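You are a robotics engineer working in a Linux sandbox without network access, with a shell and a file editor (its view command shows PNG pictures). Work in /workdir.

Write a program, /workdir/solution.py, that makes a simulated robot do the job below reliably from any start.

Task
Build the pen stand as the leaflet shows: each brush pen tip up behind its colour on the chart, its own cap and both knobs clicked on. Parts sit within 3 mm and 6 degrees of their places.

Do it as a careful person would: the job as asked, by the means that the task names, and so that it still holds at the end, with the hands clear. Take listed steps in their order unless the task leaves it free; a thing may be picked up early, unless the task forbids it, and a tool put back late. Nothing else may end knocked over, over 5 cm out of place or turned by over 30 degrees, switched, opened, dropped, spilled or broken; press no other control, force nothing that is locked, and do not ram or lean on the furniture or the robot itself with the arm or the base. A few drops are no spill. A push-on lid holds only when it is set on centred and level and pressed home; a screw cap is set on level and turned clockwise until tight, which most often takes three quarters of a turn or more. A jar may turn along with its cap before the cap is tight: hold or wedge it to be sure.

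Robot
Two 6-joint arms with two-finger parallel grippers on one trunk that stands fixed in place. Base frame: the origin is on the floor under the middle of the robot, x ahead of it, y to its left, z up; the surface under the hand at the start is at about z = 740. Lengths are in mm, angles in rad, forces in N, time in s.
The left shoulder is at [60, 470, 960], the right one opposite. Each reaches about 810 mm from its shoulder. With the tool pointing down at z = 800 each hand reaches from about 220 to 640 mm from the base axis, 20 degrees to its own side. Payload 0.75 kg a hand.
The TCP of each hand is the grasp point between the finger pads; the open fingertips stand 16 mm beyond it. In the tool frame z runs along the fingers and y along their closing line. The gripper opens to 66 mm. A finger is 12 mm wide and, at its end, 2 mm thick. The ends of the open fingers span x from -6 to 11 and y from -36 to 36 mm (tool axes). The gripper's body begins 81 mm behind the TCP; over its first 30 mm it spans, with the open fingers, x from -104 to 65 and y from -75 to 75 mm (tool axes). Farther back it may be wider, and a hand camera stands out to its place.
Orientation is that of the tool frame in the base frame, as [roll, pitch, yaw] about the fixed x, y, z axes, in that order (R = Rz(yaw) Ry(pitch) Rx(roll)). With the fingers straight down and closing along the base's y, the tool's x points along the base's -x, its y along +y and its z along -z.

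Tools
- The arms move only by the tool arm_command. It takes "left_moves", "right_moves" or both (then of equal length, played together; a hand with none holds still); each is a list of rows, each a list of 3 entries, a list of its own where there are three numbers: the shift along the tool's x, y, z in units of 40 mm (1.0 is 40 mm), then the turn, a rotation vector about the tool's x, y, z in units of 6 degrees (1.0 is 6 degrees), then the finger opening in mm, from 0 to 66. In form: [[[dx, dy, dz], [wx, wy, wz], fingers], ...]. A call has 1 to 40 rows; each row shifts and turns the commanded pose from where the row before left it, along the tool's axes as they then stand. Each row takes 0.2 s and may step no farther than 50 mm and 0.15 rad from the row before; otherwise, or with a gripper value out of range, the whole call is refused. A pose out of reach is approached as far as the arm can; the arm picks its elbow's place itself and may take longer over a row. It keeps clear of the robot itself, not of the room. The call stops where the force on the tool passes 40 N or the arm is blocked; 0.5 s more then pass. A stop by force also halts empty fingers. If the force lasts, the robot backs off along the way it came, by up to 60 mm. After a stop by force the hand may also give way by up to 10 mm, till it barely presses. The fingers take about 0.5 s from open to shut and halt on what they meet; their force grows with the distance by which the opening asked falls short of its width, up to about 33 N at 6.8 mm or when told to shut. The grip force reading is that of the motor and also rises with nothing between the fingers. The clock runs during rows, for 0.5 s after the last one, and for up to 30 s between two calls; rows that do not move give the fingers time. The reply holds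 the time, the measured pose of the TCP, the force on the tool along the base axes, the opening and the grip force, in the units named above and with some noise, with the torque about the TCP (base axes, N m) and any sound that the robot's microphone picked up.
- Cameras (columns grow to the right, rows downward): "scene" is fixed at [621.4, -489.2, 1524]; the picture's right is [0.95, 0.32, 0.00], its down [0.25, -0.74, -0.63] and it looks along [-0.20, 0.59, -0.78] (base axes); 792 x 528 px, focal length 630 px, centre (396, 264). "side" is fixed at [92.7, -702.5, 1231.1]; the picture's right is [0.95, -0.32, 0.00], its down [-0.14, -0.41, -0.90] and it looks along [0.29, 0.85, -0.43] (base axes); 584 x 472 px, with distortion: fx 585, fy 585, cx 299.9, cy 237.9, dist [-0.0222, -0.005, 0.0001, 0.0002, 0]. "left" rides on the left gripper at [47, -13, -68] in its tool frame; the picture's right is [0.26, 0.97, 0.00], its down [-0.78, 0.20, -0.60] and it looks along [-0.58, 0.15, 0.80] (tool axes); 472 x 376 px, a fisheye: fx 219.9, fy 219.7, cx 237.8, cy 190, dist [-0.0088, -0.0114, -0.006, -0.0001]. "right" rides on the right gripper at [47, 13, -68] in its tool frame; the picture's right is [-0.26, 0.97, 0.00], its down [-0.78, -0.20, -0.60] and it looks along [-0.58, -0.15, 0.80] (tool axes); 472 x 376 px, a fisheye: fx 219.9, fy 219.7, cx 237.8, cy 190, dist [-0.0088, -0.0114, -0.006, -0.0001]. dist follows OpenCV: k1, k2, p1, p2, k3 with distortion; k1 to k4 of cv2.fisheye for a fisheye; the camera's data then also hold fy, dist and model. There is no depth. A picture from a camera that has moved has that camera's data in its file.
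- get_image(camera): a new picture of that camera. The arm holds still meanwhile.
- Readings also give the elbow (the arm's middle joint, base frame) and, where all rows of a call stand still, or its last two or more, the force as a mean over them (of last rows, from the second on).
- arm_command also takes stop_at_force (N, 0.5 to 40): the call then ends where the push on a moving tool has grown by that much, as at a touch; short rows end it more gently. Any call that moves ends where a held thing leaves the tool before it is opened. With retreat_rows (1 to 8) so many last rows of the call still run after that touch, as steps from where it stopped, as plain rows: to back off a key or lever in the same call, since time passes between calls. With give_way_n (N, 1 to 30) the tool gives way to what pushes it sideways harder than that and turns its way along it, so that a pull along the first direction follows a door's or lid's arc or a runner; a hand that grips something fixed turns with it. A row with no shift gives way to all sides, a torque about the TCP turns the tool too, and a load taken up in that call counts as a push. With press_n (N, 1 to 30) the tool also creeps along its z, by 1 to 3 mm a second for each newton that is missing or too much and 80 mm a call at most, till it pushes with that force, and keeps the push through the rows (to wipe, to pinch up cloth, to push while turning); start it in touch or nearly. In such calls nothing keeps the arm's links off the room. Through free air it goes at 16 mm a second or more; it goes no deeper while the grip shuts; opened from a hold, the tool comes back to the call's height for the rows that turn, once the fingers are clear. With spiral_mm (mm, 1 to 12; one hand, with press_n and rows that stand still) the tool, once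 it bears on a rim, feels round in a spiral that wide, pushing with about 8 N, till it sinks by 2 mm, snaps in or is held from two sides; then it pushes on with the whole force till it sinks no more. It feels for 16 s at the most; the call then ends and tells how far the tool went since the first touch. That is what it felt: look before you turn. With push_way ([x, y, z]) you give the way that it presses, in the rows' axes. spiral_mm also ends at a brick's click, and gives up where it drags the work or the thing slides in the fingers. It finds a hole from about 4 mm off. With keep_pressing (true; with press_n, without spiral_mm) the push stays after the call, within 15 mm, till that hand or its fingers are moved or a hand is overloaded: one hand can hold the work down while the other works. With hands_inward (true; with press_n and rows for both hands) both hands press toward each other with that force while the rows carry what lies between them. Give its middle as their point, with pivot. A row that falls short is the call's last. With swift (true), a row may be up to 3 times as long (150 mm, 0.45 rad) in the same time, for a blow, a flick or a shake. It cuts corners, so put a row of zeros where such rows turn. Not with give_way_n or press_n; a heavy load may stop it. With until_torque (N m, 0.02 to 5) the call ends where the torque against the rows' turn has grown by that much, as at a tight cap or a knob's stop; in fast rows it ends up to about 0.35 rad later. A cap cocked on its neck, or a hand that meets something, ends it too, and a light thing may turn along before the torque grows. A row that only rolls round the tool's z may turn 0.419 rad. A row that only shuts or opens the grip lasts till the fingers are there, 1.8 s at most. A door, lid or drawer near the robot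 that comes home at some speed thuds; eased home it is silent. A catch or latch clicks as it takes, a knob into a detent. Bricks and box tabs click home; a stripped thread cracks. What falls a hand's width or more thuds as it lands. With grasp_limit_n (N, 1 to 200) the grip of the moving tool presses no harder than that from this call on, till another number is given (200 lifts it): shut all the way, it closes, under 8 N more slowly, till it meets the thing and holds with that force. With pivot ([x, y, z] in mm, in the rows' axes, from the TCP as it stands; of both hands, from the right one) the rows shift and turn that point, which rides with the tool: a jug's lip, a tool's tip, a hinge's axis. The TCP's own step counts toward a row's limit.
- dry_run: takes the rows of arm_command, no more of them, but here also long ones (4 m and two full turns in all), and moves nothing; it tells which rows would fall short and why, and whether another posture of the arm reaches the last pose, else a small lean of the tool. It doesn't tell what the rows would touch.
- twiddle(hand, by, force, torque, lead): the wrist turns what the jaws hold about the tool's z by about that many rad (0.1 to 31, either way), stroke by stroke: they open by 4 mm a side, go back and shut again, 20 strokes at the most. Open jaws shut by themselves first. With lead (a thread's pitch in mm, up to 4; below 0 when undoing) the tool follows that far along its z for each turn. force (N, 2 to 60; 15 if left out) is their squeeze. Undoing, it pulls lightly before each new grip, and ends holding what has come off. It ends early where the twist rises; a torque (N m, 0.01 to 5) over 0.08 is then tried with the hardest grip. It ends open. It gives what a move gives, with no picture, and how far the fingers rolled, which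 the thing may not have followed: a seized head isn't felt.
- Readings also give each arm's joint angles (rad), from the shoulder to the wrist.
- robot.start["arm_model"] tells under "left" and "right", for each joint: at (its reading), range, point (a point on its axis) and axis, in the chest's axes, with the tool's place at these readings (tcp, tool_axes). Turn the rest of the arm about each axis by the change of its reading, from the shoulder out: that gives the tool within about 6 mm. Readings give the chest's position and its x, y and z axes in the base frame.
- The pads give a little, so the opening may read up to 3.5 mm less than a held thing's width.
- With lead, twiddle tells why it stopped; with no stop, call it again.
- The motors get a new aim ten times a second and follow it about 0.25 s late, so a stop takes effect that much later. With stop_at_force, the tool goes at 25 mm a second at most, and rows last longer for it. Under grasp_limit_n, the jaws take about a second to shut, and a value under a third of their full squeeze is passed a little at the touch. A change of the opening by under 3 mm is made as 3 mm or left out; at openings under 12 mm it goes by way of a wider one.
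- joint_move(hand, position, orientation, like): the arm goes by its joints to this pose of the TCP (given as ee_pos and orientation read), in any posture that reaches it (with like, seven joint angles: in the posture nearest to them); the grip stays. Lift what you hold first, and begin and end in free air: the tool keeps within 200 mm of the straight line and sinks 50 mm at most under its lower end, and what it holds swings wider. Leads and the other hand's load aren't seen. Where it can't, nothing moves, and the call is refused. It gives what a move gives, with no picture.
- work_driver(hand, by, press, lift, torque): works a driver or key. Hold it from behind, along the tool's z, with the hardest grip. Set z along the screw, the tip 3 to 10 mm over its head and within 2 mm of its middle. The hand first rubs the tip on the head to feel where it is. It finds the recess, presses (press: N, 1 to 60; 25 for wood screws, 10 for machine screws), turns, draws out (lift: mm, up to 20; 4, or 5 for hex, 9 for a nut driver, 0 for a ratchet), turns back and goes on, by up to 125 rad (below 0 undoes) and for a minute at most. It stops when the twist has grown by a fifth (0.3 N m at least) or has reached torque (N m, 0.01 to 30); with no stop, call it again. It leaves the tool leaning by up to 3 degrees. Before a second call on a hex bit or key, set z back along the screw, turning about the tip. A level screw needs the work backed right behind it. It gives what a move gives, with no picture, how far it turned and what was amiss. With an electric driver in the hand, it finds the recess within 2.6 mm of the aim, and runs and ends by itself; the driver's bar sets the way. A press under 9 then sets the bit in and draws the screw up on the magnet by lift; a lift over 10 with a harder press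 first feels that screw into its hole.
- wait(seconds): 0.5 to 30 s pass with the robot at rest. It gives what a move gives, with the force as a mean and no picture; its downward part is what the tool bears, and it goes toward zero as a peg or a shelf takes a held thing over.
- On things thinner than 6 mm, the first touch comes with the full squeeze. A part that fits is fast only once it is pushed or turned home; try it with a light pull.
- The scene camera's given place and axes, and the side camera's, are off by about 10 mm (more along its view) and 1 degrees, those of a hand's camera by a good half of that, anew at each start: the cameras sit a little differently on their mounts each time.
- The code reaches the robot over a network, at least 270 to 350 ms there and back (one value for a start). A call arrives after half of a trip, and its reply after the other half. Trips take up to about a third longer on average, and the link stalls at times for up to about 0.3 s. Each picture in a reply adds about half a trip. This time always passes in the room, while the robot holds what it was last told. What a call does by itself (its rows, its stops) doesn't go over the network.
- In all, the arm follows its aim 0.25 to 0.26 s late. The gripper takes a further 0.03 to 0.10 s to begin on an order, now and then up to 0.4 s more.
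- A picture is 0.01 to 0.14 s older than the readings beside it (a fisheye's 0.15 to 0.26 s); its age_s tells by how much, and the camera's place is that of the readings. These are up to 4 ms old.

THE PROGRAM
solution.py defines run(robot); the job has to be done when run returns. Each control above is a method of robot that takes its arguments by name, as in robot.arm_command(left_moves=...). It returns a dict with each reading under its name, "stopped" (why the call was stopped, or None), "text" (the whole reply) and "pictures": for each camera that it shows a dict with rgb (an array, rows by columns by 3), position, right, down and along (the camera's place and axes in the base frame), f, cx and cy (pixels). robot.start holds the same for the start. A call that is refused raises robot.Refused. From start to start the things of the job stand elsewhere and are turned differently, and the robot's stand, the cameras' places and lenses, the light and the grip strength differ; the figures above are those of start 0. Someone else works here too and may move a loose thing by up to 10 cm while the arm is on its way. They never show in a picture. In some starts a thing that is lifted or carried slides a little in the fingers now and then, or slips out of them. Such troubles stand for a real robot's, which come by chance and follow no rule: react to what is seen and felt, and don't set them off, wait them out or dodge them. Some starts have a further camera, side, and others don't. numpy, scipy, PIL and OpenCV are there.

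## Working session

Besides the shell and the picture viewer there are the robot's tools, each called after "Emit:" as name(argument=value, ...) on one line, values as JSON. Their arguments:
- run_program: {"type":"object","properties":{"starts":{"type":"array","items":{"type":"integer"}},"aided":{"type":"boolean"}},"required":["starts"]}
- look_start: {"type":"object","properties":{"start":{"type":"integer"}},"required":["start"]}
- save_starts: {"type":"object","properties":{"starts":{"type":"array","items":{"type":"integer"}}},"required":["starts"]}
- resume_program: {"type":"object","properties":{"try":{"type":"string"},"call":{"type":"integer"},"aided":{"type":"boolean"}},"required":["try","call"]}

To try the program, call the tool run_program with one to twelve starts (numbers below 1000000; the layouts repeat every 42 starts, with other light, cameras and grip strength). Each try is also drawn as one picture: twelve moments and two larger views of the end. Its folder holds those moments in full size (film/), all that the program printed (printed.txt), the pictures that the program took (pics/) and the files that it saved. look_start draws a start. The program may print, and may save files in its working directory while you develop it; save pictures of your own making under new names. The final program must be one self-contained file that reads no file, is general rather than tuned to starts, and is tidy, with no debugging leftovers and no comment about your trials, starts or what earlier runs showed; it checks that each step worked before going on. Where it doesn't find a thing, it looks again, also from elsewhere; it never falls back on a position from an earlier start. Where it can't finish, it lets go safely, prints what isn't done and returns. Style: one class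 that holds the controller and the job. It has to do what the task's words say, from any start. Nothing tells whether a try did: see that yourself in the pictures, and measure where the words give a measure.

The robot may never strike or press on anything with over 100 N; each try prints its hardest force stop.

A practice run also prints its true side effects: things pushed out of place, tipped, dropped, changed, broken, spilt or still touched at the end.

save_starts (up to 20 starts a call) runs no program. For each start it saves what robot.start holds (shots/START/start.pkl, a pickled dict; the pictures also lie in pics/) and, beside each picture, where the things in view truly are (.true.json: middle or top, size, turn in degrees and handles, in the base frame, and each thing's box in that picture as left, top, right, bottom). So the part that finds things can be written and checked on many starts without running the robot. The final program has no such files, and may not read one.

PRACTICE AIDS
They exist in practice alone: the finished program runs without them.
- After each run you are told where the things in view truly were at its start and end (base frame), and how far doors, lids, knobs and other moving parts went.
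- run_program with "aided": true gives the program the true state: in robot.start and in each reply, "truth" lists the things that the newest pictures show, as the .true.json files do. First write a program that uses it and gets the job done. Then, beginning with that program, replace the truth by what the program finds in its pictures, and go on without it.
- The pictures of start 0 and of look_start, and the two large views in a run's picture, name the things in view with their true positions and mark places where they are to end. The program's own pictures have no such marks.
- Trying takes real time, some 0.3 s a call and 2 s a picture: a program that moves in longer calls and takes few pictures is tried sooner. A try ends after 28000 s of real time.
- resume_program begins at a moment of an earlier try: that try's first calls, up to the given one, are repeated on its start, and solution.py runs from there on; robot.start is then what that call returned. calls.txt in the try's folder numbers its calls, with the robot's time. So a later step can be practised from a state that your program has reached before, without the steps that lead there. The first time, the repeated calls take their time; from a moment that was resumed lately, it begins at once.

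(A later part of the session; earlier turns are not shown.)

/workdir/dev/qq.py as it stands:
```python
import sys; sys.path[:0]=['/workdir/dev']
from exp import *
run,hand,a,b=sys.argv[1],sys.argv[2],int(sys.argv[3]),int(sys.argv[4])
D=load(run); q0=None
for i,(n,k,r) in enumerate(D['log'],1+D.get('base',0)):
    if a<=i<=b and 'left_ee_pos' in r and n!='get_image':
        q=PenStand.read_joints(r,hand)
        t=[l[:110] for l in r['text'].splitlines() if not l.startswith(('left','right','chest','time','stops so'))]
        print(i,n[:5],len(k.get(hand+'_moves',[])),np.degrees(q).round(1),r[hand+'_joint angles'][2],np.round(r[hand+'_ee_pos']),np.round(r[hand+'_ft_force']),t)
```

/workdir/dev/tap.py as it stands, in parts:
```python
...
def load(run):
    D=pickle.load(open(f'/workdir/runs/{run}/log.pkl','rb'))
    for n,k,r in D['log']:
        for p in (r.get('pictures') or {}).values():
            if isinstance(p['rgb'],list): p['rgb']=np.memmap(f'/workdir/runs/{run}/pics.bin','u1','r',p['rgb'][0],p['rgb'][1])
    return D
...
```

```bash
cd /workdir && cat dev/n.sh; bash dev/n.sh 033_start19 60 200 170
```

```text
#!/bin/bash
# n.sh RUN a b
awk -v a=$2 -v b=$3 '{n=substr($1,2)+0} n>=a && n<=b' /workdir/runs/$1/notes.txt | cut -c1-${4:-190}
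[61]  look r pillar 0.96 0.86 true [660, -302, 776] t0 est [651.0 -299.9 776.3]
[66]  track r [0.73, 0.68, 0.65, 0.64] [0.9 0.1 0.7 0.5 -0.1 0.0] doubt 1.22 w 16.60 true [662, -298, 822] t2 est [652.5 -296.4 822.5]
[66] plan pillar put  right grip 37.92 [-5.0 0.2 31.7] lean 37.80 q [45.0 67.0 38.0 1.0 37.0 -2.0] gape 16 cost 3.00
[68]  track r f1.00 [0.87, 0.82, 0.76] [0.7 0.0 0.9 0.5 0.7 0.0] doubt 0.69 w 16.60 true [573, 35, 822] t0 est [563.8 37.3 822.3]
[70]  track r f1.00 [0.92] [0.6 0.1 1.0 0.5 1.2 0.0] doubt 0.64 w 16.60 true [573, 34, 805] t0 est [564.2 36.5 805.6]
[72]   above [-0.3 -0.8 -0.5 -0.0 0.0 0.1] F [1.9 0.6 -3.3]
[73]   down [1.8 0.9 14.8 0.1 -0.4 -0.0] F [-4.6 -5.2 1.9]
[74]    TEXT ['the right tool went since the first touch: [-2.1, 0.6, -0.5]']
[76]  track r f0.99 [0.76, 0.77, 0.71, 0.64] [-2.6 0.1 1.6 0.4 5.4 0.0] doubt 1.15 w 16.60 true [575, 38, 787] t0 est [565.7 40.1 787.5]
[76]   felt [0.6 1.3 -0.2 -2.1 1.9 -0.8] F [-3.4 -4.5 10.0]
[78] plan pillar take  left grip 27.00 [-2.3 0.0 33.0] lean 27.28 q [39.0 59.0 50.0 8.0 44.0 -10.0] gape 16 cost 1.76
[83]  look l pillar 0.95 0.97 true [575, 38, 787] t0 est [565.4 39.3 788.2]
[88]  track l [0.85, 0.8, 0.72, 0.65] [1.1 0.3 0.9 0.2 0.5 0.0] doubt 1.88 w 16.60 true [574, 39, 816] t1 est [565.0 39.5 817.3]
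[88] plan pillar put GOAL left grip 27.45 [-3.6 -0.2 32.2] lean 27.46 q [17.0 44.0 81.0 34.0 44.0 -79.0] gape 16 cost 1.27
[90]  track l f1.00 [0.81, 0.77, 0.68, 0.6] [1.0 0.3 0.9 0.2 0.6 0.0] doubt 0.59 w 16.60 true [571, 232, 825] t1 est [562.5 232.8 825.8]
[92]  track l f0.98 [0.82, 0.77, 0.7, 0.62] [1.0 0.4 0.9 0.2 0.6 0.0] doubt 0.53 w 16.60 true [571, 231, 808] t1 est [561.9 232.1 809.0]
[93]   above [0.3 -0.5 1.2 -0.3 -0.1 -0.2] F [0.6 0.1 1.6]
[94]   down [1.0 -0.3 15.1 -0.1 -0.3 0.1] F [-0.7 0.3 0.9]
[95]   down [-0.2 0.3 11.8 0.1 0.1 -0.0] F [-6.4 1.8 0.6]
[96]   down [0.1 -0.4 9.9 -0.1 -0.0 -0.0] F [0.2 0.9 3.8]
[97]   down [-0.4 0.1 6.6 -0.0 0.1 -0.0] F [-2.2 1.0 1.5]
[98]   down [0.1 0.1 3.5 -0.0 -0.0 -0.1] F [-0.4 0.3 2.6]
[99]   down [0.1 -0.2 1.5 -0.1 -0.1 -0.2] F [-1.7 0.9 2.0]
[100]   down [0.1 -0.3 0.2 -0.0 0.1 0.3] F [-4.7 1.9 5.7]
[103]  seated l pillar 1.01 0.54 False true [570, 229, 787] t0 est [561.2 231.3 787.6]
[103] === done pillar 242
[103] plan pillar take  right grip 27.00 [-2.3 0.0 33.0] lean 27.32 q [31.0 38.0 96.0 -38.0 46.0 104.0] gape 16 cost 1.17
[108]  look r pillar 0.94 0.94 true [517, -305, 776] t0 est [507.7 -304.3 776.2]
[113]  track r [0.84, 0.8, 0.74, 0.63] [-0.4 -0.0 2.4 0.1 0.8 -0.0] doubt 1.99 w 16.60 true [518, -304, 818] t1 est [508.7 -302.2 819.2]
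[113] plan pillar put GOAL right grip 27.80 [-2.4 0.1 30.6] lean 27.70 q [40.0 61.0 48.0 4.0 44.0 -7.0] gape 16 cost 2.19
[115]  track r f0.97 [0.92] [-0.4 -0.0 2.3 0.2 1.0 -0.0] doubt 0.64 w 16.60 true [571, -31, 820] t0 est [562.3 -28.8 820.8]
[117]  track r f0.96 [0.87, 0.83] [-0.6 -0.0 2.3 0.3 1.4 -0.0] doubt 0.59 w 16.60 true [572, -32, 800] t0 est [563.7 -29.9 801.5]
[124]   above [-1.4 -0.6 -2.1 -0.0 0.3 0.1] F [-3.5 -2.4 1.1]
[125]   down [0.9 -1.3 13.0 -0.3 -0.3 0.1] F [-5.6 -6.2 1.3]
[126]    TEXT ['the right tool went since the first touch: [-2.0, 0.0, -12.4]', 'stopped in row 2 (right hand): it sank and bears again, or is held from two sides; the co
[127]  track r f0.90 [0.95] [-0.5 -0.0 2.9 0.3 0.9 -0.0] doubt 1.01 w 16.60 true [572, -32, 788] t4 est [563.2 -29.8 788.4]
[127]   felt [0.2 0.1 0.7 1.2 -1.9 -0.1] F [-1.3 -0.6 4.4]
[128]    TEXT ['heard: thud']
[130]  seated r pillar 0.17 0.19 False true [674, -8, 787] t2 est [564.1 -29.2 787.7]
[132]  seated r pillar 0.13 0.23 False true [674, -7, 787] t0 est [564.1 -29.2 787.7]
[135]  seated l pillar 0.13 0.17 False true [666, 4, 787] t1 est [564.1 -29.2 787.7]
[135] TROUBLE the pillar is not where it should be
[142]  find pillar 3 1.07 true [668, 10, 787] t1 est [675.3 16.0 776.8] up 1.00
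[142] plan pillar take  left grip 56.00 [-6.9 0.0 52.7] lean 56.11 q [38.0 74.0 32.0 -23.0 20.0 25.0] gape 16 cost 5.99
[145]  look l pillar 0.38 true [671, 14, 787] t0 est [675.3 16.0 776.8]
[145] TROUBLE the pillar is not where it should be
[151]  find pillar 3 0.00
[190]  find pillar 21 0.76 true [454, 136, 787] t0 est [444.3 152.2 775.8] up 1.00
[190]  find pillar 21 0.00
[190] plan pillar take  left grip 38.00 [-4.2 0.0 38.4] lean 38.53 q [25.0 47.0 82.0 44.0 64.0 -120.0] gape 16 cost 1.52
[195]  look l pillar 0.74 0.41 true [457, 161, 787] t0 est [441.9 152.2 776.5]
[195] TROUBLE the pillar is not where it should be
```

```bash
cd /workdir && cat > dev/ft.py <<'E'
import sys; sys.path[:0]=['/workdir/dev']
from exp import *
run,a,b=sys.argv[1],int(sys.argv[2]),int(sys.argv[3]); names=sys.argv[4].split(',')
D=load(run); last=None
for i,(n,k,r) in enumerate(D['log'],1+D.get('base',0)):
    if a<=i<=b:
        T=[(t['name'][-6:],[round(v) for v in t['centre']],round(t.get('turn',t.get('yaw',0)) or 0),t.get('tilt')) for t in r.get('truth') or [] if t['name'].endswith(tuple(names))]
        t=[l[:100] for l in r['text'].splitlines() if l.startswith(('heard','stopped'))]
        if (T and T!=last) or t: print(i,n[:5],r.get('time'),T if T!=last else '',t)
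        last=T or last
E
python3 dev/ft.py 033_start19 115 260 foot,pillar | cut -c1-220; python3 dev/qq.py 033_start19 right 124 131 | cut -c1-150
```

```text
115 get_i None [('d foot', [564, 99, 752], -89, 0), ('pillar', [571, -31, 820], 10, 0), ('pillar', [570, 229, 787], -38, 0)] []
116 arm_c 269.2 [('d foot', [564, 99, 752], -89, 0), ('pillar', [572, -32, 801], 10, 0), ('pillar', [570, 229, 787], -38, 0)] []
117 get_i None [('d foot', [564, 99, 752], -89, 0), ('pillar', [572, -32, 800], 10, 0), ('pillar', [570, 229, 787], -38, 0)] []
118 arm_c 271.3 [('d foot', [564, 99, 752], -89, 0), ('pillar', [573, -31, 799], 10, 1), ('pillar', [570, 229, 787], -38, 0)] []
119 arm_c 272.6 [('d foot', [564, 99, 752], -89, 0), ('pillar', [572, -32, 800], 10, 1), ('pillar', [570, 229, 787], -38, 0)] []
120 arm_c 273.9 [('d foot', [564, 99, 752], -89, 0), ('pillar', [574, -30, 805], 10, 1), ('pillar', [570, 229, 787], -38, 0)] []
121 arm_c 275.4 [('d foot', [564, 99, 752], -89, 0), ('pillar', [572, -31, 800], 10, 1), ('pillar', [570, 229, 787], -38, 0)] []
122 arm_c 277.0 [('d foot', [564, 99, 752], -89, 0), ('pillar', [572, -31, 800], 10, 0), ('pillar', [570, 229, 787], -38, 0)] []
123 arm_c 278.5 [('d foot', [564, 99, 752], -89, 0), ('pillar', [572, -31, 801], 10, 1), ('pillar', [570, 229, 787], -38, 0)] []
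124 arm_c 279.7 [('d foot', [564, 99, 752], -89, 0), ('pillar', [572, -31, 801], 10, 0), ('pillar', [570, 229, 787], -38, 0)] []
125 arm_c 281.1 [('d foot', [564, 99, 752], -89, 0), ('pillar', [574, -32, 800], 10, 1), ('pillar', [570, 229, 787], -38, 0)] []
126 arm_c 286.3 [('d foot', [564, 99, 752], -89, 0), ('pillar', [572, -32, 788], 11, 4), ('pillar', [570, 229, 787], -38, 0)] ['stopped in row 2 (right hand): it sank and bears again, or is held from two sides; the comma
128 arm_c 289.0 [('d foot', [556, 48, 752], -34, 0), ('pillar', [678, -13, 787], -131, 0), ('pillar', [452, 136, 791], 40, 1)] ['heard: thud']
129 arm_c 291.5 [('d foot', [551, 53, 752], -33, 0), ('pillar', [674, -8, 787], -129, 1), ('pillar', [449, 143, 787], 41, 0)] []
130 get_i None [('d foot', [552, 53, 752], -33, 0), ('pillar', [674, -8, 787], -130, 2), ('pillar', [449, 143, 787], 41, 0)] []
131 arm_c 293.8 [('d foot', [552, 53, 752], -33, 0), ('pillar', [674, -7, 786], -129, 1), ('pillar', [450, 144, 787], 40, 0)] []
132 get_i None [('d foot', [552, 53, 752], -33, 0), ('pillar', [674, -7, 787], -130, 0), ('pillar', [450, 144, 787], 40, 0)] []
133 arm_c 297.8 [('d foot', [548, 57, 752], -33, 0), ('pillar', [670, -3, 787], -130, 0), ('pillar', [447, 148, 787], 41, 2)] []
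134 arm_c 301.9 [('d foot', [544, 63, 752], -33, 0), ('pillar', [666, 4, 787], -129, 1), ('pillar', [442, 156, 787], 41, 0)] []
135 get_i None [('d foot', [543, 63, 752], -33, 0), ('pillar', [666, 4, 787], -127, 1), ('pillar', [442, 156, 787], 40, 0)] []
136 arm_c 306.7 [('d foot', [545, 65, 752], -33, 0), ('pillar', [668, 6, 788], -129, 1), ('pillar', [444, 156, 787], 50, 2)] []
137 arm_c 309.8 [('d foot', [545, 66, 752], -33, 0), ('pillar', [669, 9, 787], -128, 1), ('pillar', [443, 158, 787], 51, 0)] []
138 get_i None [('d foot', [545, 66, 752], -33, 0), ('pillar', [669, 9, 787], -129, 0), ('pillar', [443, 157, 787], 51, 0)] []
139 arm_c 312.1 [('d foot', [545, 67, 752], -32, 0), ('pillar', [668, 9, 787], -129, 1), ('pillar', [442, 157, 787], 51, 0)] []
140 get_i None [('d foot', [545, 67, 752], -32, 0), ('pillar', [668, 9, 787], -128, 1), ('pillar', [441, 157, 787], 52, 1)] []
141 arm_c 314.4 [('d foot', [545, 68, 752], -32, 0), ('pillar', [668, 10, 787], -129, 0), ('pillar', [442, 158, 787], 52, 1)] []
142 get_i None [('d foot', [545, 68, 752], -32, 0), ('pillar', [668, 10, 787], -128, 1), ('pillar', [442, 158, 787], 52, 0)] []
143 arm_c 320.7 [('d foot', [547, 69, 752], -32, 0), ('pillar', [671, 13, 787], -128, 1), ('pillar', [442, 157, 787], 52, 0)] []
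144 arm_c 324.8 [('d foot', [547, 70, 752], -32, 0), ('pillar', [671, 14, 787], -128, 0), ('pillar', [442, 158, 787], 52, 0)] []
145 get_i None [('d foot', [547, 70, 752], -32, 0), ('pillar', [671, 14, 787], -128, 0), ('pillar', [442, 158, 787], 53, 1)] []
146 arm_c 327.5 [('d foot', [547, 70, 752], -32, 0), ('pillar', [672, 15, 787], -127, 0), ('pillar', [443, 157, 787], 54, 0)] []
147 get_i None [('d foot', [547, 70, 752], -32, 0), ('pillar', [672, 15, 787], -127, 0), ('pillar', [442, 157, 786], 52, 1)] []
148 arm_c 329.8 [('d foot', [547, 71, 752], -31, 0), ('pillar', [673, 17, 787], -128, 0), ('pillar', [441, 157, 787], 52, 0)] []
149 get_i None [('d foot', [547, 71, 752], -31, 0), ('pillar', [673, 17, 787], -127, 0), ('pillar', [441, 157, 787], 53, 0)] []
150 arm_c 332.0 [('d foot', [547, 72, 752], -31, 0), ('pillar', [673, 19, 787], -127, 0), ('pillar', [442, 158, 787], 53, 0)] []
151 get_i None [('d foot', [548, 72, 752], -31, 0), ('pillar', [673, 19, 787], -127, 0), ('pillar', [442, 158, 787], 53, 0)] []
152 arm_c 335.8 [('d foot', [548, 73, 752], -31, 0), ('pillar', [673, 20, 787], -126, 1), ('pillar', [441, 158, 787], 53, 0)] []
153 get_i None [('d foot', [548, 73, 752], -31, 0), ('pillar', [673, 20, 787], -127, 0), ('pillar', [441, 157, 787], 53, 1)] []
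154 arm_c 338.3 [('d foot', [548, 74, 752], -31, 0), ('pillar', [674, 22, 787], -127, 0), ('pillar', [440, 158, 787], 53, 0)] []
155 get_i None [('d foot', [548, 74, 752], -31, 0), ('pillar', [673, 22, 787], -127, 1), ('pillar', [442, 158, 787], 52, 3)] []
156 arm_c 340.9 [('d foot', [547, 75, 752], -30, 0), ('pillar', [674, 22, 786], -127, 3), ('pillar', [438, 159, 787], 78, 0)] []
157 get_i None [('d foot', [547, 75, 752], -30, 0), ('pillar', [673, 23, 787], -127, 2), ('pillar', [439, 158, 787], 76, 0)] []
158 arm_c 343.9 [('d foot', [548, 76, 752], -30, 0), ('pillar', [673, 22, 787], -127, 1), ('pillar', [440, 160, 787], 76, 0)] []
159 get_i None [('d foot', [548, 76, 752], -30, 0), ('pillar', [672, 22, 787], -126, 1), ('pillar', [440, 160, 787], 76, 0)] []
160 arm_c 346.6 [('d foot', [548, 76, 752], -30, 0), ('pillar', [674, 22, 787], -127, 1), ('pillar', [441, 160, 787], 76, 0)] []
161 get_i None [('d foot', [548, 76, 752], -30, 0), ('pillar', [673, 22, 787], -127, 0), ('pillar', [441, 160, 787], 78, 0)] []
162 arm_c 349.1 [('d foot', [549, 76, 752], -30, 0), ('pillar', [674, 23, 787], -126, 0), ('pillar', [441, 160, 787], 76, 0)] []
163 get_i None [('d foot', [549, 76, 752], -30, 0), ('pillar', [674, 23, 787], -127, 0), ('pillar', [441, 159, 787], 76, 0)] []
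164 arm_c 352.3 [('d foot', [549, 77, 752], -30, 0), ('pillar', [675, 24, 787], -126, 0), ('pillar', [441, 159, 787], 77, 0)] []
165 arm_c 355.4 [('d foot', [550, 77, 752], -30, 0), ('pillar', [676, 25, 787], -126, 1), ('pillar', [441, 160, 787], 77, 0)] []
166 get_i None [('d foot', [550, 77, 752], -30, 0), ('pillar', [676, 24, 787], -126, 1), ('pillar', [442, 160, 787], 76, 0)] []
167 arm_c 357.9 [('d foot', [551, 78, 752], -30, 0), ('pillar', [677, 26, 787], -126, 0), ('pillar', [443, 161, 787], 77, 0)] []
168 get_i None [('d foot', [551, 77, 752], -30, 0), ('pillar', [678, 26, 787], -125, 1), ('pillar', [443, 160, 787], 76, 0)] []
169 arm_c 360.5 [('d foot', [552, 78, 752], -30, 0), ('pillar', [679, 27, 787], -123, 1), ('pillar', [443, 159, 787], 77, 0)] []
170 get_i None [('d foot', [552, 78, 752], -29, 0), ('pillar', [678, 27, 787], -126, 1), ('pillar', [443, 160, 787], 89, 1)] []
171 arm_c 363.8 [('d foot', [553, 78, 752], -29, 0), ('pillar', [679, 28, 787], -126, 2), ('pillar', [443, 159, 787], 88, 0)] []
172 get_i None [('d foot', [553, 78, 752], -29, 0), ('pillar', [679, 27, 787], -125, 0), ('pillar', [443, 159, 787], 89, 0)] []
173 arm_c 366.6 [('d foot', [554, 78, 752], -29, 0), ('pillar', [681, 28, 787], -126, 0), ('pillar', [444, 160, 787], 78, 3)] []
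174 get_i None [('d foot', [554, 78, 752], -29, 0), ('pillar', [681, 28, 787], -125, 1), ('pillar', [445, 159, 787], 78, 1)] []
175 arm_c 369.1 [('d foot', [555, 78, 752], -29, 0), ('pillar', [682, 28, 787], -125, 1), ('pillar', [445, 159, 787], 77, 0)] []
176 get_i None [('d foot', [555, 78, 752], -29, 0), ('pillar', [682, 28, 787], -125, 0), ('pillar', [445, 159, 787], 78, 0)] []
177 arm_c 373.2 [('d foot', [556, 78, 752], -29, 0), ('pillar', [683, 28, 787], -125, 1), ('pillar', [447, 148, 787], 50, 0)] []
178 arm_c 375.9 [('d foot', [556, 79, 752], -29, 0), ('pillar', [681, 29, 787], -126, 2), ('pillar', [446, 149, 787], 50, 0)] []
179 get_i None [('d foot', [556, 79, 752], -29, 0), ('pillar', [682, 28, 789], -125, 1), ('pillar', [446, 149, 787], 50, 0)] []
180 arm_c 378.1 [('d foot', [557, 80, 752], -29, 0), ('pillar', [683, 30, 791], -126, 3), ('pillar', [447, 150, 787], 50, 3)] []
181 get_i None [('d foot', [557, 80, 752], -29, 0), ('pillar', [684, 30, 787], -125, 1), ('pillar', [445, 149, 787], 51, 3)] []
182 arm_c 380.5 [('d foot', [559, 79, 752], -29, 0), ('pillar', [686, 29, 787], -125, 1), ('pillar', [448, 135, 787], 33, 0)] []
183 get_i None [('d foot', [560, 79, 752], -29, 0), ('pillar', [687, 29, 787], -124, 1), ('pillar', [448, 136, 787], 33, 1)] []
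184 arm_c 383.3 [('d foot', [561, 79, 752], -29, 0), ('pillar', [688, 29, 787], -124, 1), ('pillar', [451, 135, 786], 32, 3)] []
185 arm_c 385.8 [('d foot', [562, 78, 752], -29, 0), ('pillar', [688, 28, 787], -125, 1), ('pillar', [451, 136, 787], 33, 0)] []
186 get_i None [('d foot', [562, 78, 752], -29, 0), ('pillar', [688, 28, 787], -125, 2), ('pillar', [451, 136, 787], 34, 0)] []
187 arm_c 388.3 [('d foot', [563, 78, 752], -29, 0), ('pillar', [690, 27, 787], -125, 1), ('pillar', [453, 137, 787], 33, 0)] []
188 get_i None [('d foot', [563, 78, 752], -29, 0), ('pillar', [690, 27, 787], -125, 0), ('pillar', [453, 136, 787], 33, 0)] []
189 arm_c 390.6 [('d foot', [565, 78, 752], -29, 0), ('pillar', [691, 27, 787], -125, 1), ('pillar', [454, 136, 787], 33, 0)] []
190 get_i None [('d foot', [565, 78, 752], -29, 0), ('pillar', [691, 28, 786], -126, 3), ('pillar', [454, 136, 787], 33, 0)] []
191 arm_c 408.6 [('d foot', [556, 82, 752], -29, 0), ('pillar', [684, 34, 787], -125, 0), ('pillar', [457, 161, 787], 80, 1)] []
192 arm_c 413.3 [('d foot', [556, 84, 752], -29, 0), ('pillar', [684, 35, 787], -124, 0), ('pillar', [456, 161, 787], 77, 0)] []
193 get_i None [('d foot', [556, 84, 752], -29, 0), ('pillar', [684, 35, 787], -125, 0), ('pillar', [456, 161, 787], 78, 0)] []
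194 arm_c 415.6 [('d foot', [557, 85, 752], -29, 0), ('pillar', [684, 35, 787], -125, 1), ('pillar', [457, 161, 787], 78, 0)] []
195 get_i None [('d foot', [557, 85, 752], -29, 0), ('pillar', [685, 36, 787], -125, 0), ('pillar', [457, 161, 787], 78, 0)] []
196 arm_c 418.3 [('d foot', [558, 85, 752], -29, 0), ('pillar', [686, 37, 787], -124, 0), ('pillar', [458, 161, 787], 68, 2)] []
197 arm_c 422.5 [('d foot', [558, 86, 752], -28, 0), ('pillar', [687, 39, 787], -125, 0), ('pillar', [458, 165, 787], 77, 2)] []
198 get_i None [('d foot', [559, 87, 752], -28, 0), ('pillar', [687, 40, 787], -124, 1), ('pillar', [459, 164, 787], 77, 0)] []
199 arm_c 424.7 [('d foot', [559, 88, 752], -29, 0), ('pillar', [687, 40, 787], -123, 0), ('pillar', [459, 165, 787], 78, 0)] []
200 get_i None [('d foot', [559, 88, 752], -28, 0), ('pillar', [687, 40, 787], -125, 0), ('pillar', [459, 164, 787], 78, 1)] []
201 arm_c 427.1 [('d foot', [559, 88, 752], -28, 0), ('pillar', [688, 42, 787], -125, 0), ('pillar', [459, 165, 787], 78, 0)] []
202 get_i None [('d foot', [560, 88, 752], -29, 0), ('pillar', [688, 42, 787], -125, 0), ('pillar', [460, 165, 787], 78, 2)] []
203 arm_c 431.4 [('d foot', [561, 89, 752], -29, 0), ('pillar', [689, 42, 787], -125, 0), ('pillar', [460, 166, 787], 80, 0)] []
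204 get_i None [('d foot', [561, 89, 752], -29, 0), ('pillar', [690, 42, 787], -124, 0), ('pillar', [461, 166, 787], 78, 0)] []
205 arm_c 433.8 [('d foot', [561, 89, 752], -29, 0), ('pillar', [689, 42, 787], -125, 1), ('pillar', [461, 167, 787], 78, 1)] []
206 get_i None [('d foot', [561, 89, 752], -29, 0), ('pillar', [690, 42, 787], -125, 0), ('pillar', [461, 167, 787], 78, 1)] []
207 arm_c 436.4 [('d foot', [562, 90, 752], -29, 0), ('pillar', [690, 42, 787], -125, 0), ('pillar', [462, 166, 787], 78, 0)] []
209 arm_c 439.4 [('d foot', [563, 90, 752], -29, 0), ('pillar', [691, 41, 787], -126, 1), ('pillar', [464, 168, 787], 77, 0)] []
210 get_i None [('d foot', [563, 90, 752], -29, 0), ('pillar', [691, 41, 787], -125, 1), ('pillar', [464, 167, 787], 77, 0)] []
211 arm_c 442.1 [('d foot', [565, 90, 752], -29, 0), ('pillar', [693, 40, 787], -126, 3), ('pillar', [465, 168, 787], 77, 0)] []
212 get_i None [('d foot', [565, 90, 752], -29, 0), ('pillar', [692, 41, 787], -126, 0), ('pillar', [466, 167, 787], 77, 2)] []
213 arm_c 444.6 [('d foot', [565, 91, 752], -29, 0), ('pillar', [691, 40, 787], -125, 1), ('pillar', [465, 167, 787], 77, 0)] []
214 get_i None [('d foot', [565, 91, 752], -29, 0), ('pillar', [692, 40, 787], -126, 0), ('pillar', [465, 167, 787], 77, 0)] []
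215 arm_c 447.9 [('d foot', [566, 92, 752], -29, 0), ('pillar', [693, 42, 787], -126, 0), ('pillar', [466, 168, 787], 77, 0)] []
216 arm_c 451.1 [('d foot', [567, 93, 752], -30, 0), ('pillar', [693, 41, 787], -125, 1), ('pillar', [467, 169, 787], 76, 2)] []
217 get_i None [('d foot', [567, 93, 752], -30, 0), ('pillar', [694, 41, 787], -125, 0), ('pillar', [468, 169, 787], 76, 0)] []
218 arm_c 453.6 [('d foot', [569, 93, 752], -30, 0), ('pillar', [695, 41, 787], -126, 0), ('pillar', [469, 169, 787], 76, 1)] []
219 get_i None [('d foot', [568, 93, 752], -30, 0), ('pillar', [695, 41, 787], -126, 1), ('pillar', [469, 170, 787], 76, 0)] []
220 arm_c 456.1 [('d foot', [569, 93, 752], -30, 0), ('pillar', [695, 40, 787], -126, 1), ('pillar', [469, 170, 787], 76, 0)] []
221 get_i None [('d foot', [570, 93, 752], -30, 0), ('pillar', [695, 40, 787], -126, 1), ('pillar', [470, 169, 787], 77, 1)] []
222 arm_c 459.3 [('d foot', [571, 94, 752], -30, 0), ('pillar', [696, 41, 787], -126, 0), ('pillar', [472, 170, 787], 75, 3)] []
223 get_i None [('d foot', [571, 95, 752], -30, 0), ('pillar', [696, 41, 787], -127, 0), ('pillar', [471, 171, 787], 76, 0)] []
224 arm_c 461.9 [('d foot', [571, 95, 752], -30, 0), ('pillar', [696, 41, 787], -127, 0), ('pillar', [472, 172, 788], 73, 2)] []
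225 get_i None [('d foot', [571, 95, 752], -30, 0), ('pillar', [696, 42, 787], -126, 0), ('pillar', [471, 172, 787], 76, 1)] []
226 arm_c 464.4 [('d foot', [572, 96, 752], -30, 0), ('pillar', [697, 42, 787], -126, 0), ('pillar', [471, 173, 787], 76, 2)] []
227 get_i None [('d foot', [572, 96, 752], -30, 0), ('pillar', [697, 42, 787], -126, 0), ('pillar', [472, 173, 787], 77, 1)] []
228 arm_c 468.5 [('d foot', [573, 96, 752], -30, 0), ('pillar', [698, 43, 788], -126, 0), ('pillar', [473, 172, 787], 53, 0)] []
229 arm_c 470.6 [('d foot', [574, 97, 752], -30, 0), ('pillar', [699, 43, 787], -127, 1), ('pillar', [476, 175, 788], 54, 3)] []
230 get_i None [('d foot', [574, 97, 752], -30, 0), ('pillar', [699, 44, 787], -126, 0), ('pillar', [475, 174, 787], 54, 0)] []
231 arm_c 472.8 [('d foot', [575, 98, 752], -30, 0), ('pillar', [700, 44, 787], -127, 0), ('pillar', [475, 174, 787], 54, 0)] []
232 get_i None [('d foot', [574, 98, 752], -30, 0), ('pillar', [699, 44, 787], -126, 0), ('pillar', [476, 174, 787], 53, 3)] []
233 arm_c 475.1 [('d foot', [575, 98, 752], -30, 0), ('pillar', [701, 44, 787], -126, 1), ('pillar', [476, 175, 787], 54, 0)] []
234 get_i None [('d foot', [575, 98, 752], -30, 0), ('pillar', [700, 44, 787], -126, 0), ('pillar', [475, 175, 787], 54, 0)] []
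235 arm_c 479.6 [('d foot', [581, 99, 752], -32, 0), ('pillar', [704, 42, 787], -128, 1), ('pillar', [474, 174, 787], -13, 0)] []
236 get_i None [('d foot', [581, 99, 752], -32, 0), ('pillar', [705, 41, 788], -128, 2), ('pillar', [475, 174, 787], -13, 0)] []
237 arm_c 481.9 [('d foot', [581, 100, 752], -32, 0), ('pillar', [705, 42, 788], -128, 1), ('pillar', [475, 175, 787], -43, 0)] []
238 get_i None [('d foot', [581, 100, 752], -32, 0), ('pillar', [704, 43, 787], -128, 3), ('pillar', [474, 175, 787], -46, 0)] []
239 arm_c 484.1 [('d foot', [587, 98, 752], -32, 0), ('pillar', [710, 40, 787], -116, 1), ('pillar', [490, 177, 790], 131, 3)] []
240 get_i None [('d foot', [587, 98, 752], -32, 0), ('pillar', [710, 39, 787], -129, 1), ('pillar', [482, 174, 787], 119, 1)] []
241 arm_c 494.4 [('d foot', [592, 99, 752], -33, 0), ('pillar', [714, 39, 787], -129, 0), ('pillar', [499, 185, 787], 119, 0)] []
242 get_i None [('d foot', [592, 99, 752], -33, 0), ('pillar', [714, 39, 787], -129, 1), ('pillar', [499, 185, 787], 119, 0)] []
243 arm_c 498.2 [('d foot', [593, 100, 752], -33, 0), ('pillar', [715, 39, 787], -130, 1), ('pillar', [501, 187, 787], 118, 1)] []
244 get_i None [('d foot', [593, 100, 752], -33, 0), ('pillar', [716, 40, 787], -130, 1), ('pillar', [501, 186, 787], 118, 0)] []
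245 arm_c 500.5 [('d foot', [594, 101, 752], -33, 0), ('pillar', [715, 39, 787], -130, 1), ('pillar', [501, 186, 787], 118, 0)] []
246 get_i None [('d foot', [594, 101, 752], -33, 0), ('pillar', [715, 39, 789], -130, 2), ('pillar', [501, 186, 787], 118, 0)] []
247 arm_c 502.7 [('d foot', [594, 101, 752], -34, 0), ('pillar', [716, 40, 787], -152, 0), ('pillar', [502, 188, 787], 118, 1)] []
248 get_i None [('d foot', [594, 101, 752], -34, 0), ('pillar', [716, 40, 787], -152, 1), ('pillar', [502, 188, 787], 118, 0)] []
249 arm_c 506.6 [('d foot', [596, 102, 752], -34, 0), ('pillar', [717, 41, 787], -152, 0), ('pillar', [505, 191, 787], 117, 0)] []
250 get_i None [('d foot', [596, 102, 752], -34, 0), ('pillar', [719, 43, 787], -152, 1), ('pillar', [504, 191, 787], 118, 1)] []
251 arm_c 509.3 [('d foot', [596, 103, 752], -34, 0), ('pillar', [719, 45, 789], -154, 3), ('pillar', [505, 191, 787], 118, 0)] []
252 get_i None [('d foot', [597, 103, 752], -34, 0), ('pillar', [720, 44, 787], -153, 0), ('pillar', [505, 192, 788], 117, 1)] []
253 arm_c 511.8 [('d foot', [597, 104, 752], -34, 0), ('pillar', [720, 44, 787], -153, 0), ('pillar', [506, 192, 787], 117, 0)] []
254 get_i None [('d foot', [597, 104, 752], -34, 0), ('pillar', [720, 44, 787], -152, 1), ('pillar', [506, 193, 787], 117, 0)] []
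255 arm_c 514.9 [('d foot', [597, 105, 752], -34, 0), ('pillar', [720, 45, 787], -153, 1), ('pillar', [506, 194, 787], 117, 0)] []
256 get_i None [('d foot', [597, 105, 752], -34, 0), ('pillar', [720, 45, 787], -152, 0), ('pillar', [506, 194, 787], 117, 0)] []
257 arm_c 517.5 [('d foot', [598, 106, 752], -34, 0), ('pillar', [720, 46, 787], -153, 0), ('pillar', [506, 195, 788], 118, 1)] []
258 get_i None [('d foot', [597, 106, 752], -34, 0), ('pillar', [720, 46, 787], -152, 0), ('pillar', [506, 194, 787], 117, 0)] []
259 arm_c 520.0 [('d foot', [598, 107, 752], -34, 0), ('pillar', [720, 46, 787], -153, 0), ('pillar', [506, 195, 787], 118, 0)] []
260 get_i None [('d foot', [598, 107, 752], -34, 0), ('pillar', [720, 45, 786], -153, 2), ('pillar', [506, 194, 787], 118, 0)] []
124 arm_c 2 [41.  59.  48.6  1.7 42.2 -8. ] 0.0 [566. -25. 800.] [-4. -2.  1.] []
125 arm_c 2 [41.  59.2 48.5  1.  41.9 -7.8] 0.0 [568. -25. 799.] [-6. -6.  1.] []
126 arm_c 2 [41.2 59.  52.   1.  36.9 -7.6] 0.0 [566. -25. 786.] [-1. -2. -0.] ['the right tool went since the first touch: [-2.0, 0.0, -12.4]', 'stop
128 arm_c 4 [41.2 58.3 52.2  0.9 36.2 -7.6] 0.0 [569. -23. 795.] [-1. -2.  2.] ['heard: thud']
129 arm_c 8 [41.2 48.  60.6  0.8 37.1 -7.6] 0.0 [556. -34. 856.] [ 6.  5. -3.] []
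131 arm_c 3 [41.5 37.4 70.6 -1.9 39.  -0.8] 0.0 [530. -60. 902.] [ 6.  5. -2.] []
```

View /workdir/runs/033_start19/film.png

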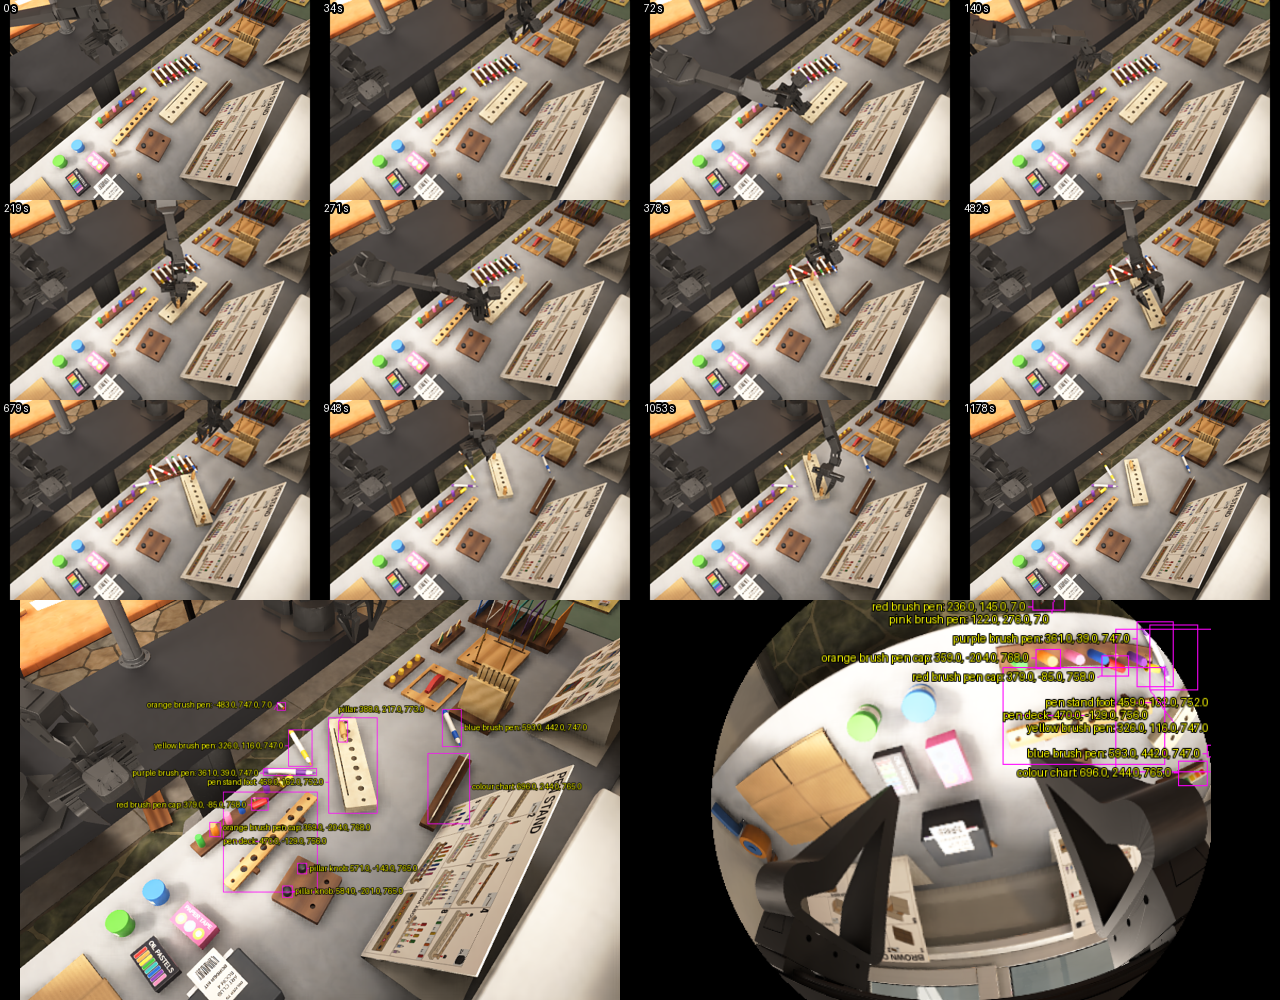

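```bash
cd /workdir && head -3 runs/033_start9/notes.txt | cut -c1-200; tail -5 runs/033_start9/notes.txt | cut -c1-200; cat dev/plantest.py; grep -E "plan|TROU|=== done|find|TEXT.*(stop|thud)" runs/033_start3/notes.txt | awk '{n=substr($1,2)+0} n<620' | cut -c1-170
```

```text
[56] found
[56] plan pillar take  left grip 56.00 [-6.9 0.0 52.7] lean 56.06 q [40.0 68.0 44.0 -33.0 15.0 38.0] gape 16 cost 5.24
[61]  look l pillar 0.97 0.93 true [651, 16, 776] t0 est [656.0 15.4 776.4]
[88]    TEXT ['the left tool went since the first touch: [-1.1, 2.2, -12.5]', 'stopped in row 2 (left hand): it sank and bears again, or is held from two sides; the comm']
[89]  track l f0.95 [0.9] [-0.8 -0.0 3.6 -0.1 -1.8 0.0] doubt 0.88 w 16.60 true [511, 102, 787] t1 est [514.1 102.8 788.4]
[89]   felt [-0.0 0.1 0.2 -1.1 -0.4 -0.0] F [-3.1 1.7 5.0]
[92]  seated l pillar 1.02 0.54 False true [511, 102, 787] t0 est [514.4 101.9 788.2]
[92] === done pillar 214
import sys; sys.path[:0]=['/workdir/dev']
from tap import *
from multiprocessing import Pool
class R: pass
def scene(s,seed=0):
    r=R(); r.start=util.load(s); ps=PenStand(r); T=util.truth(s); rng=np.random.default_rng(s+seed)
    def get(n): return [t for t in T if t['name']==n]
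    def up(t,h): return shift(*t['centre'])@turn('z',radians(t['yaw']))@shift(z=h)
    ps.foot.local=up(T[0],12); ps.deck.local=up(get('pen deck')[0],-4); ps.chart.local=up(get('colour chart')[0],-20)
    for p,t in zip(ps.pillars,sorted(get('pillar'),key=lambda t:-t['centre'][1])): p.local=up(t,-35.75) if t['tilt']<45 else up(t,0)@LYING@shift(z=-35)
    for p,t in zip(ps.knobs,get('pillar knob')): p.local=up(t,-9)
    for p,c in zip(ps.pens,COLOURS):
        t=get(c+' brush pen')[0]; p.local=shift(*t['centre'][:2],758.5)@turn('z',radians(t['yaw']+90))@LYING@shift(z=-68.5)
    a,b=get('red brush pen cap')[0],get('orange brush pen cap')[0]; c0=np.array(a['centre'][:2],float); way=np.array([0,1.])
    if a['tilt']<45 and b['tilt']<45: way=unit(c0-b['centre'][:2])
    elif a['tilt']>45: c0=np.array(b['centre'][:2])+120*way
    sites=[shift(*c0+40*k*way,TABLE)@turn('z',-np.arctan2(*way)) for k in (0,-3,2,-4,-1,1,-2)]
    for p,site in zip(ps.caps,sites): p.local=site@shift(z=10)
    ps.furnish(); pegs=gather([(PEG,x) for x in sites])
    for k in rng.permutation(7)[:2]:
        p=ps.caps[k]; oth=gather(ps.solids([p]))
        while 1:
            low=rng.random()<.3; p.local=sites[k]@turn('z',rng.uniform(0,6.28))@shift(rng.uniform(-12,12),rng.uniform(14,40 if low else 18),8.7 if low else 18.7)@LYING@shift(z=-18)
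            cl=apply(p.local,np.vstack([ring(8.3,z) for z in range(0,37,4)]))
            if distance(cl,pegs).min()>0 and distance(cl,oth).min()>0 and (low or abs((inv(sites[k])@p.local@shift(z=18))[0,3])<17): break
    return ps
def one(s):
    ps=scene(s); t0=time.time(); out=[]
    for step in ps.steps():
      out.append('|')
      for p,place in step:
        d='~' if p not in ps.pens and abs(p.local[2,2])<.5 else ''
        try:
            for _ in range(4):
                goal=ps.station(p.shape,ps.foot.local@place,p.shape.entry,spins=CHART_ENTRIES if p is ps.chart else None)
                h=ps.plan(p,goal); arm=ps.arms[h.hand]; arm.holds=p; arm.grip=h.grip; p.parent=arm.tool; p.local=inv(h.grip.pose)
                g=ps.plan(p,goal); arm.holds=None; p.parent=None; p.local=g.station.pose@g.spin
                lean=np.degrees(np.arccos(-h.grip.pose[2,2])); c=h.cost+g.cost+h.grip.cost
                d+=f"{h.hand[0].upper()}{lean:.0f}"+('s' if h.grip.slack else '')+(f":{c:.0f}" if c>12 else '')+('' if g.station is goal else '>')
                if g.station is goal: break
            else: d+='XXX'
        except Trouble: d+='XXX'
        for arm in ps.arms.values(): arm.holds=None
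        out.append(d); p.parent=ps.foot; p.local=place
    return f"{s} x{ps.foot.local[0,3]:.0f} {time.time()-t0:.0f}s "+' '.join(out)
if __name__=='__main__':
    with Pool(2) as P:
        for s in P.imap(one,[int(a) for a in sys.argv[1:]]): print(s,flush=True)
[56] plan pillar take  right grip 15.00 [-0.2 0.0 33.3] lean 14.32 q [25.0 33.0 102.0 -19.0 38.0 70.0] gape 16 cost 0.96
[65] plan pillar put  right grip 14.76 [0.3 0.1 34.5] lean 15.08 q [45.0 58.0 48.0 -0.0 58.0 2.0] gape 16 cost 1.54
[76] plan pillar take  left grip 27.00 [-2.3 0.0 33.0] lean 26.92 q [49.0 59.0 50.0 -2.0 44.0 3.0] gape 16 cost 1.62
[85] plan pillar put GOAL left grip 26.87 [-1.8 -0.1 30.5] lean 27.06 q [42.0 42.0 86.0 -34.0 42.0 80.0] gape 16 cost 1.67
[96]    TEXT ['the left tool went since the first touch: [0.2, 0.1, -7.5]', 'stopped in row 2 (left hand): it sank and bears again, or is held from two sides; the comm']
[100] === done pillar 236
[100] plan pillar take  right grip 15.00 [-0.2 0.0 33.3] lean 15.11 q [-7.0 25.0 119.0 23.0 41.0 -115.0] gape 16 cost 1.12
[110] plan pillar put GOAL right grip 15.01 [0.8 -0.0 32.7] lean 15.32 q [40.0 48.0 70.0 2.0 47.0 -4.0] gape 16 cost 1.00
[209] TROUBLE the pillar does not go in
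[219] plan pillar take  right grip 0.00 [2.5 0.0 33.0] lean 0.41 q [1.0 24.0 119.0 -0.0 38.0 2.0] gape 16 cost 0.73
[229] plan pillar put GOAL right grip 0.59 [2.4 0.0 32.7] lean 0.89 q [41.0 56.0 52.0 0.0 71.0 15.0] gape 16 cost 1.29
[246] === done pillar 581
[246] plan deck take  right grip 27.00 [29.0 0.0 6.4] lean 26.79 q [41.0 42.0 92.0 -25.0 64.0 -43.0] gape 16 cost 0.94
[254] plan deck put GOAL right grip 27.04 [28.9 -0.1 5.3] lean 27.32 q [42.0 56.0 51.0 23.0 54.0 127.0] gape 16 cost 1.99
[273] === done deck 629
[273] plan knob take  right grip 0.00 [2.5 0.0 19.0] lean 0.10 q [17.0 44.0 79.0 -0.0 58.0 17.0] gape 16 cost 0.88
[284] plan knob put  right grip 0.13 [2.3 -0.1 19.0] lean 0.13 q [61.0 39.0 93.0 0.0 48.0 -29.0] gape 16 cost 0.78
[294] plan knob take  left grip 15.00 [-0.2 0.0 19.3] lean 15.00 q [66.0 52.0 67.0 8.0 48.0 -29.0] gape 16 cost 1.18
[304] plan knob put GOAL left grip 15.26 [0.1 -0.0 19.6] lean 15.30 q [36.0 36.0 82.0 -6.0 47.0 20.0] gape 16 cost 0.97
[320] === done knob 718
[320] plan knob take  right grip 15.00 [-5.0 -0.0 18.0] lean 15.16 q [16.0 50.0 69.0 -16.0 67.0 -67.0] gape 16 cost 1.35
[332] plan knob put GOAL right grip 14.92 [-5.3 -0.1 20.3] lean 14.96 q [47.0 45.0 65.0 -15.0 64.0 -108.0] gape 16 cost 1.34
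[349] === done knob 768
[349] plan chart take  left grip 0.00 [30.5 0.0 44.0] lean 18.40 q [35.0 63.0 38.0 -13.0 65.0 -45.0] gape 16 cost 11.57
[358] plan chart put GOAL left grip 0.56 [32.9 0.0 44.5] lean 17.41 q [34.0 63.0 32.0 17.0 79.0 118.0] gape 16 cost 19.00
[383] plan chart take  right grip 16.00 [-100.1 0.0 44.3] lean 13.85 q [37.0 61.0 39.0 13.0 74.0 -50.0] gape 6 cost 4.09
[394] plan chart put GOAL right grip 16.03 [-101.0 0.0 43.8] lean 18.99 q [36.0 57.0 48.0 18.0 65.0 -55.0] gape 6 cost 3.75
[421] plan chart take  left grip 16.00 [100.1 -0.0 44.3] lean 17.27 q [30.0 59.0 45.0 18.0 75.0 -69.0] gape 6 cost 4.09
[431] plan chart put GOAL left grip 16.24 [100.9 -0.0 45.3] lean 18.71 q [30.0 55.0 53.0 19.0 68.0 -72.0] gape 10 cost 3.26
[435] TROUBLE the left hand has met something
[436] plan chart put GOAL left grip 16.24 [100.9 -0.0 45.3] lean 18.71 q [30.0 55.0 53.0 19.0 68.0 -72.0] gape 10 cost 8.26
[460] plan chart take  left grip 8.00 [103.7 0.0 43.6] lean 8.11 q [32.0 59.0 45.0 8.0 77.0 115.0] gape 6 cost 4.84
[472] plan chart put GOAL left grip 8.10 [103.0 -0.0 46.4] lean 10.58 q [31.0 56.0 49.0 11.0 73.0 113.0] gape 10 cost 3.19
[494] plan chart take  right grip 16.00 [-104.9 -0.0 43.0] lean 18.20 q [36.0 62.0 41.0 18.0 72.0 127.0] gape 6 cost 6.71
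[505] plan chart put GOAL right grip 15.95 [-105.3 -0.0 43.9] lean 18.91 q [36.0 57.0 49.0 18.0 65.0 126.0] gape 6 cost 4.51
[506]    TEXT ['stopped in row 1 (right hand): the held thing left the tool; the commanded pose is now the']
[506] TROUBLE the right hand has met something
[515]  find chart 3 0.00
[554]  find chart 21 0.00
[554]  find chart 21 0.00
[561]  find chart 3 0.00
[600]  find chart 21 0.00
[600]  find chart 21 0.00
[600] plan red pen take  left grip 78.00 [-6.3 0.0 78.9] lean 12.49 q [49.0 53.0 64.0 10.0 72.0 45.0] gape 16 cost 1.30
[611] plan red pen put GOAL left grip 78.47 [-5.4 -0.1 80.4] lean 78.48 q [63.0 58.0 73.0 -116.0 48.0 136.0] gape 16 cost 2.73
```

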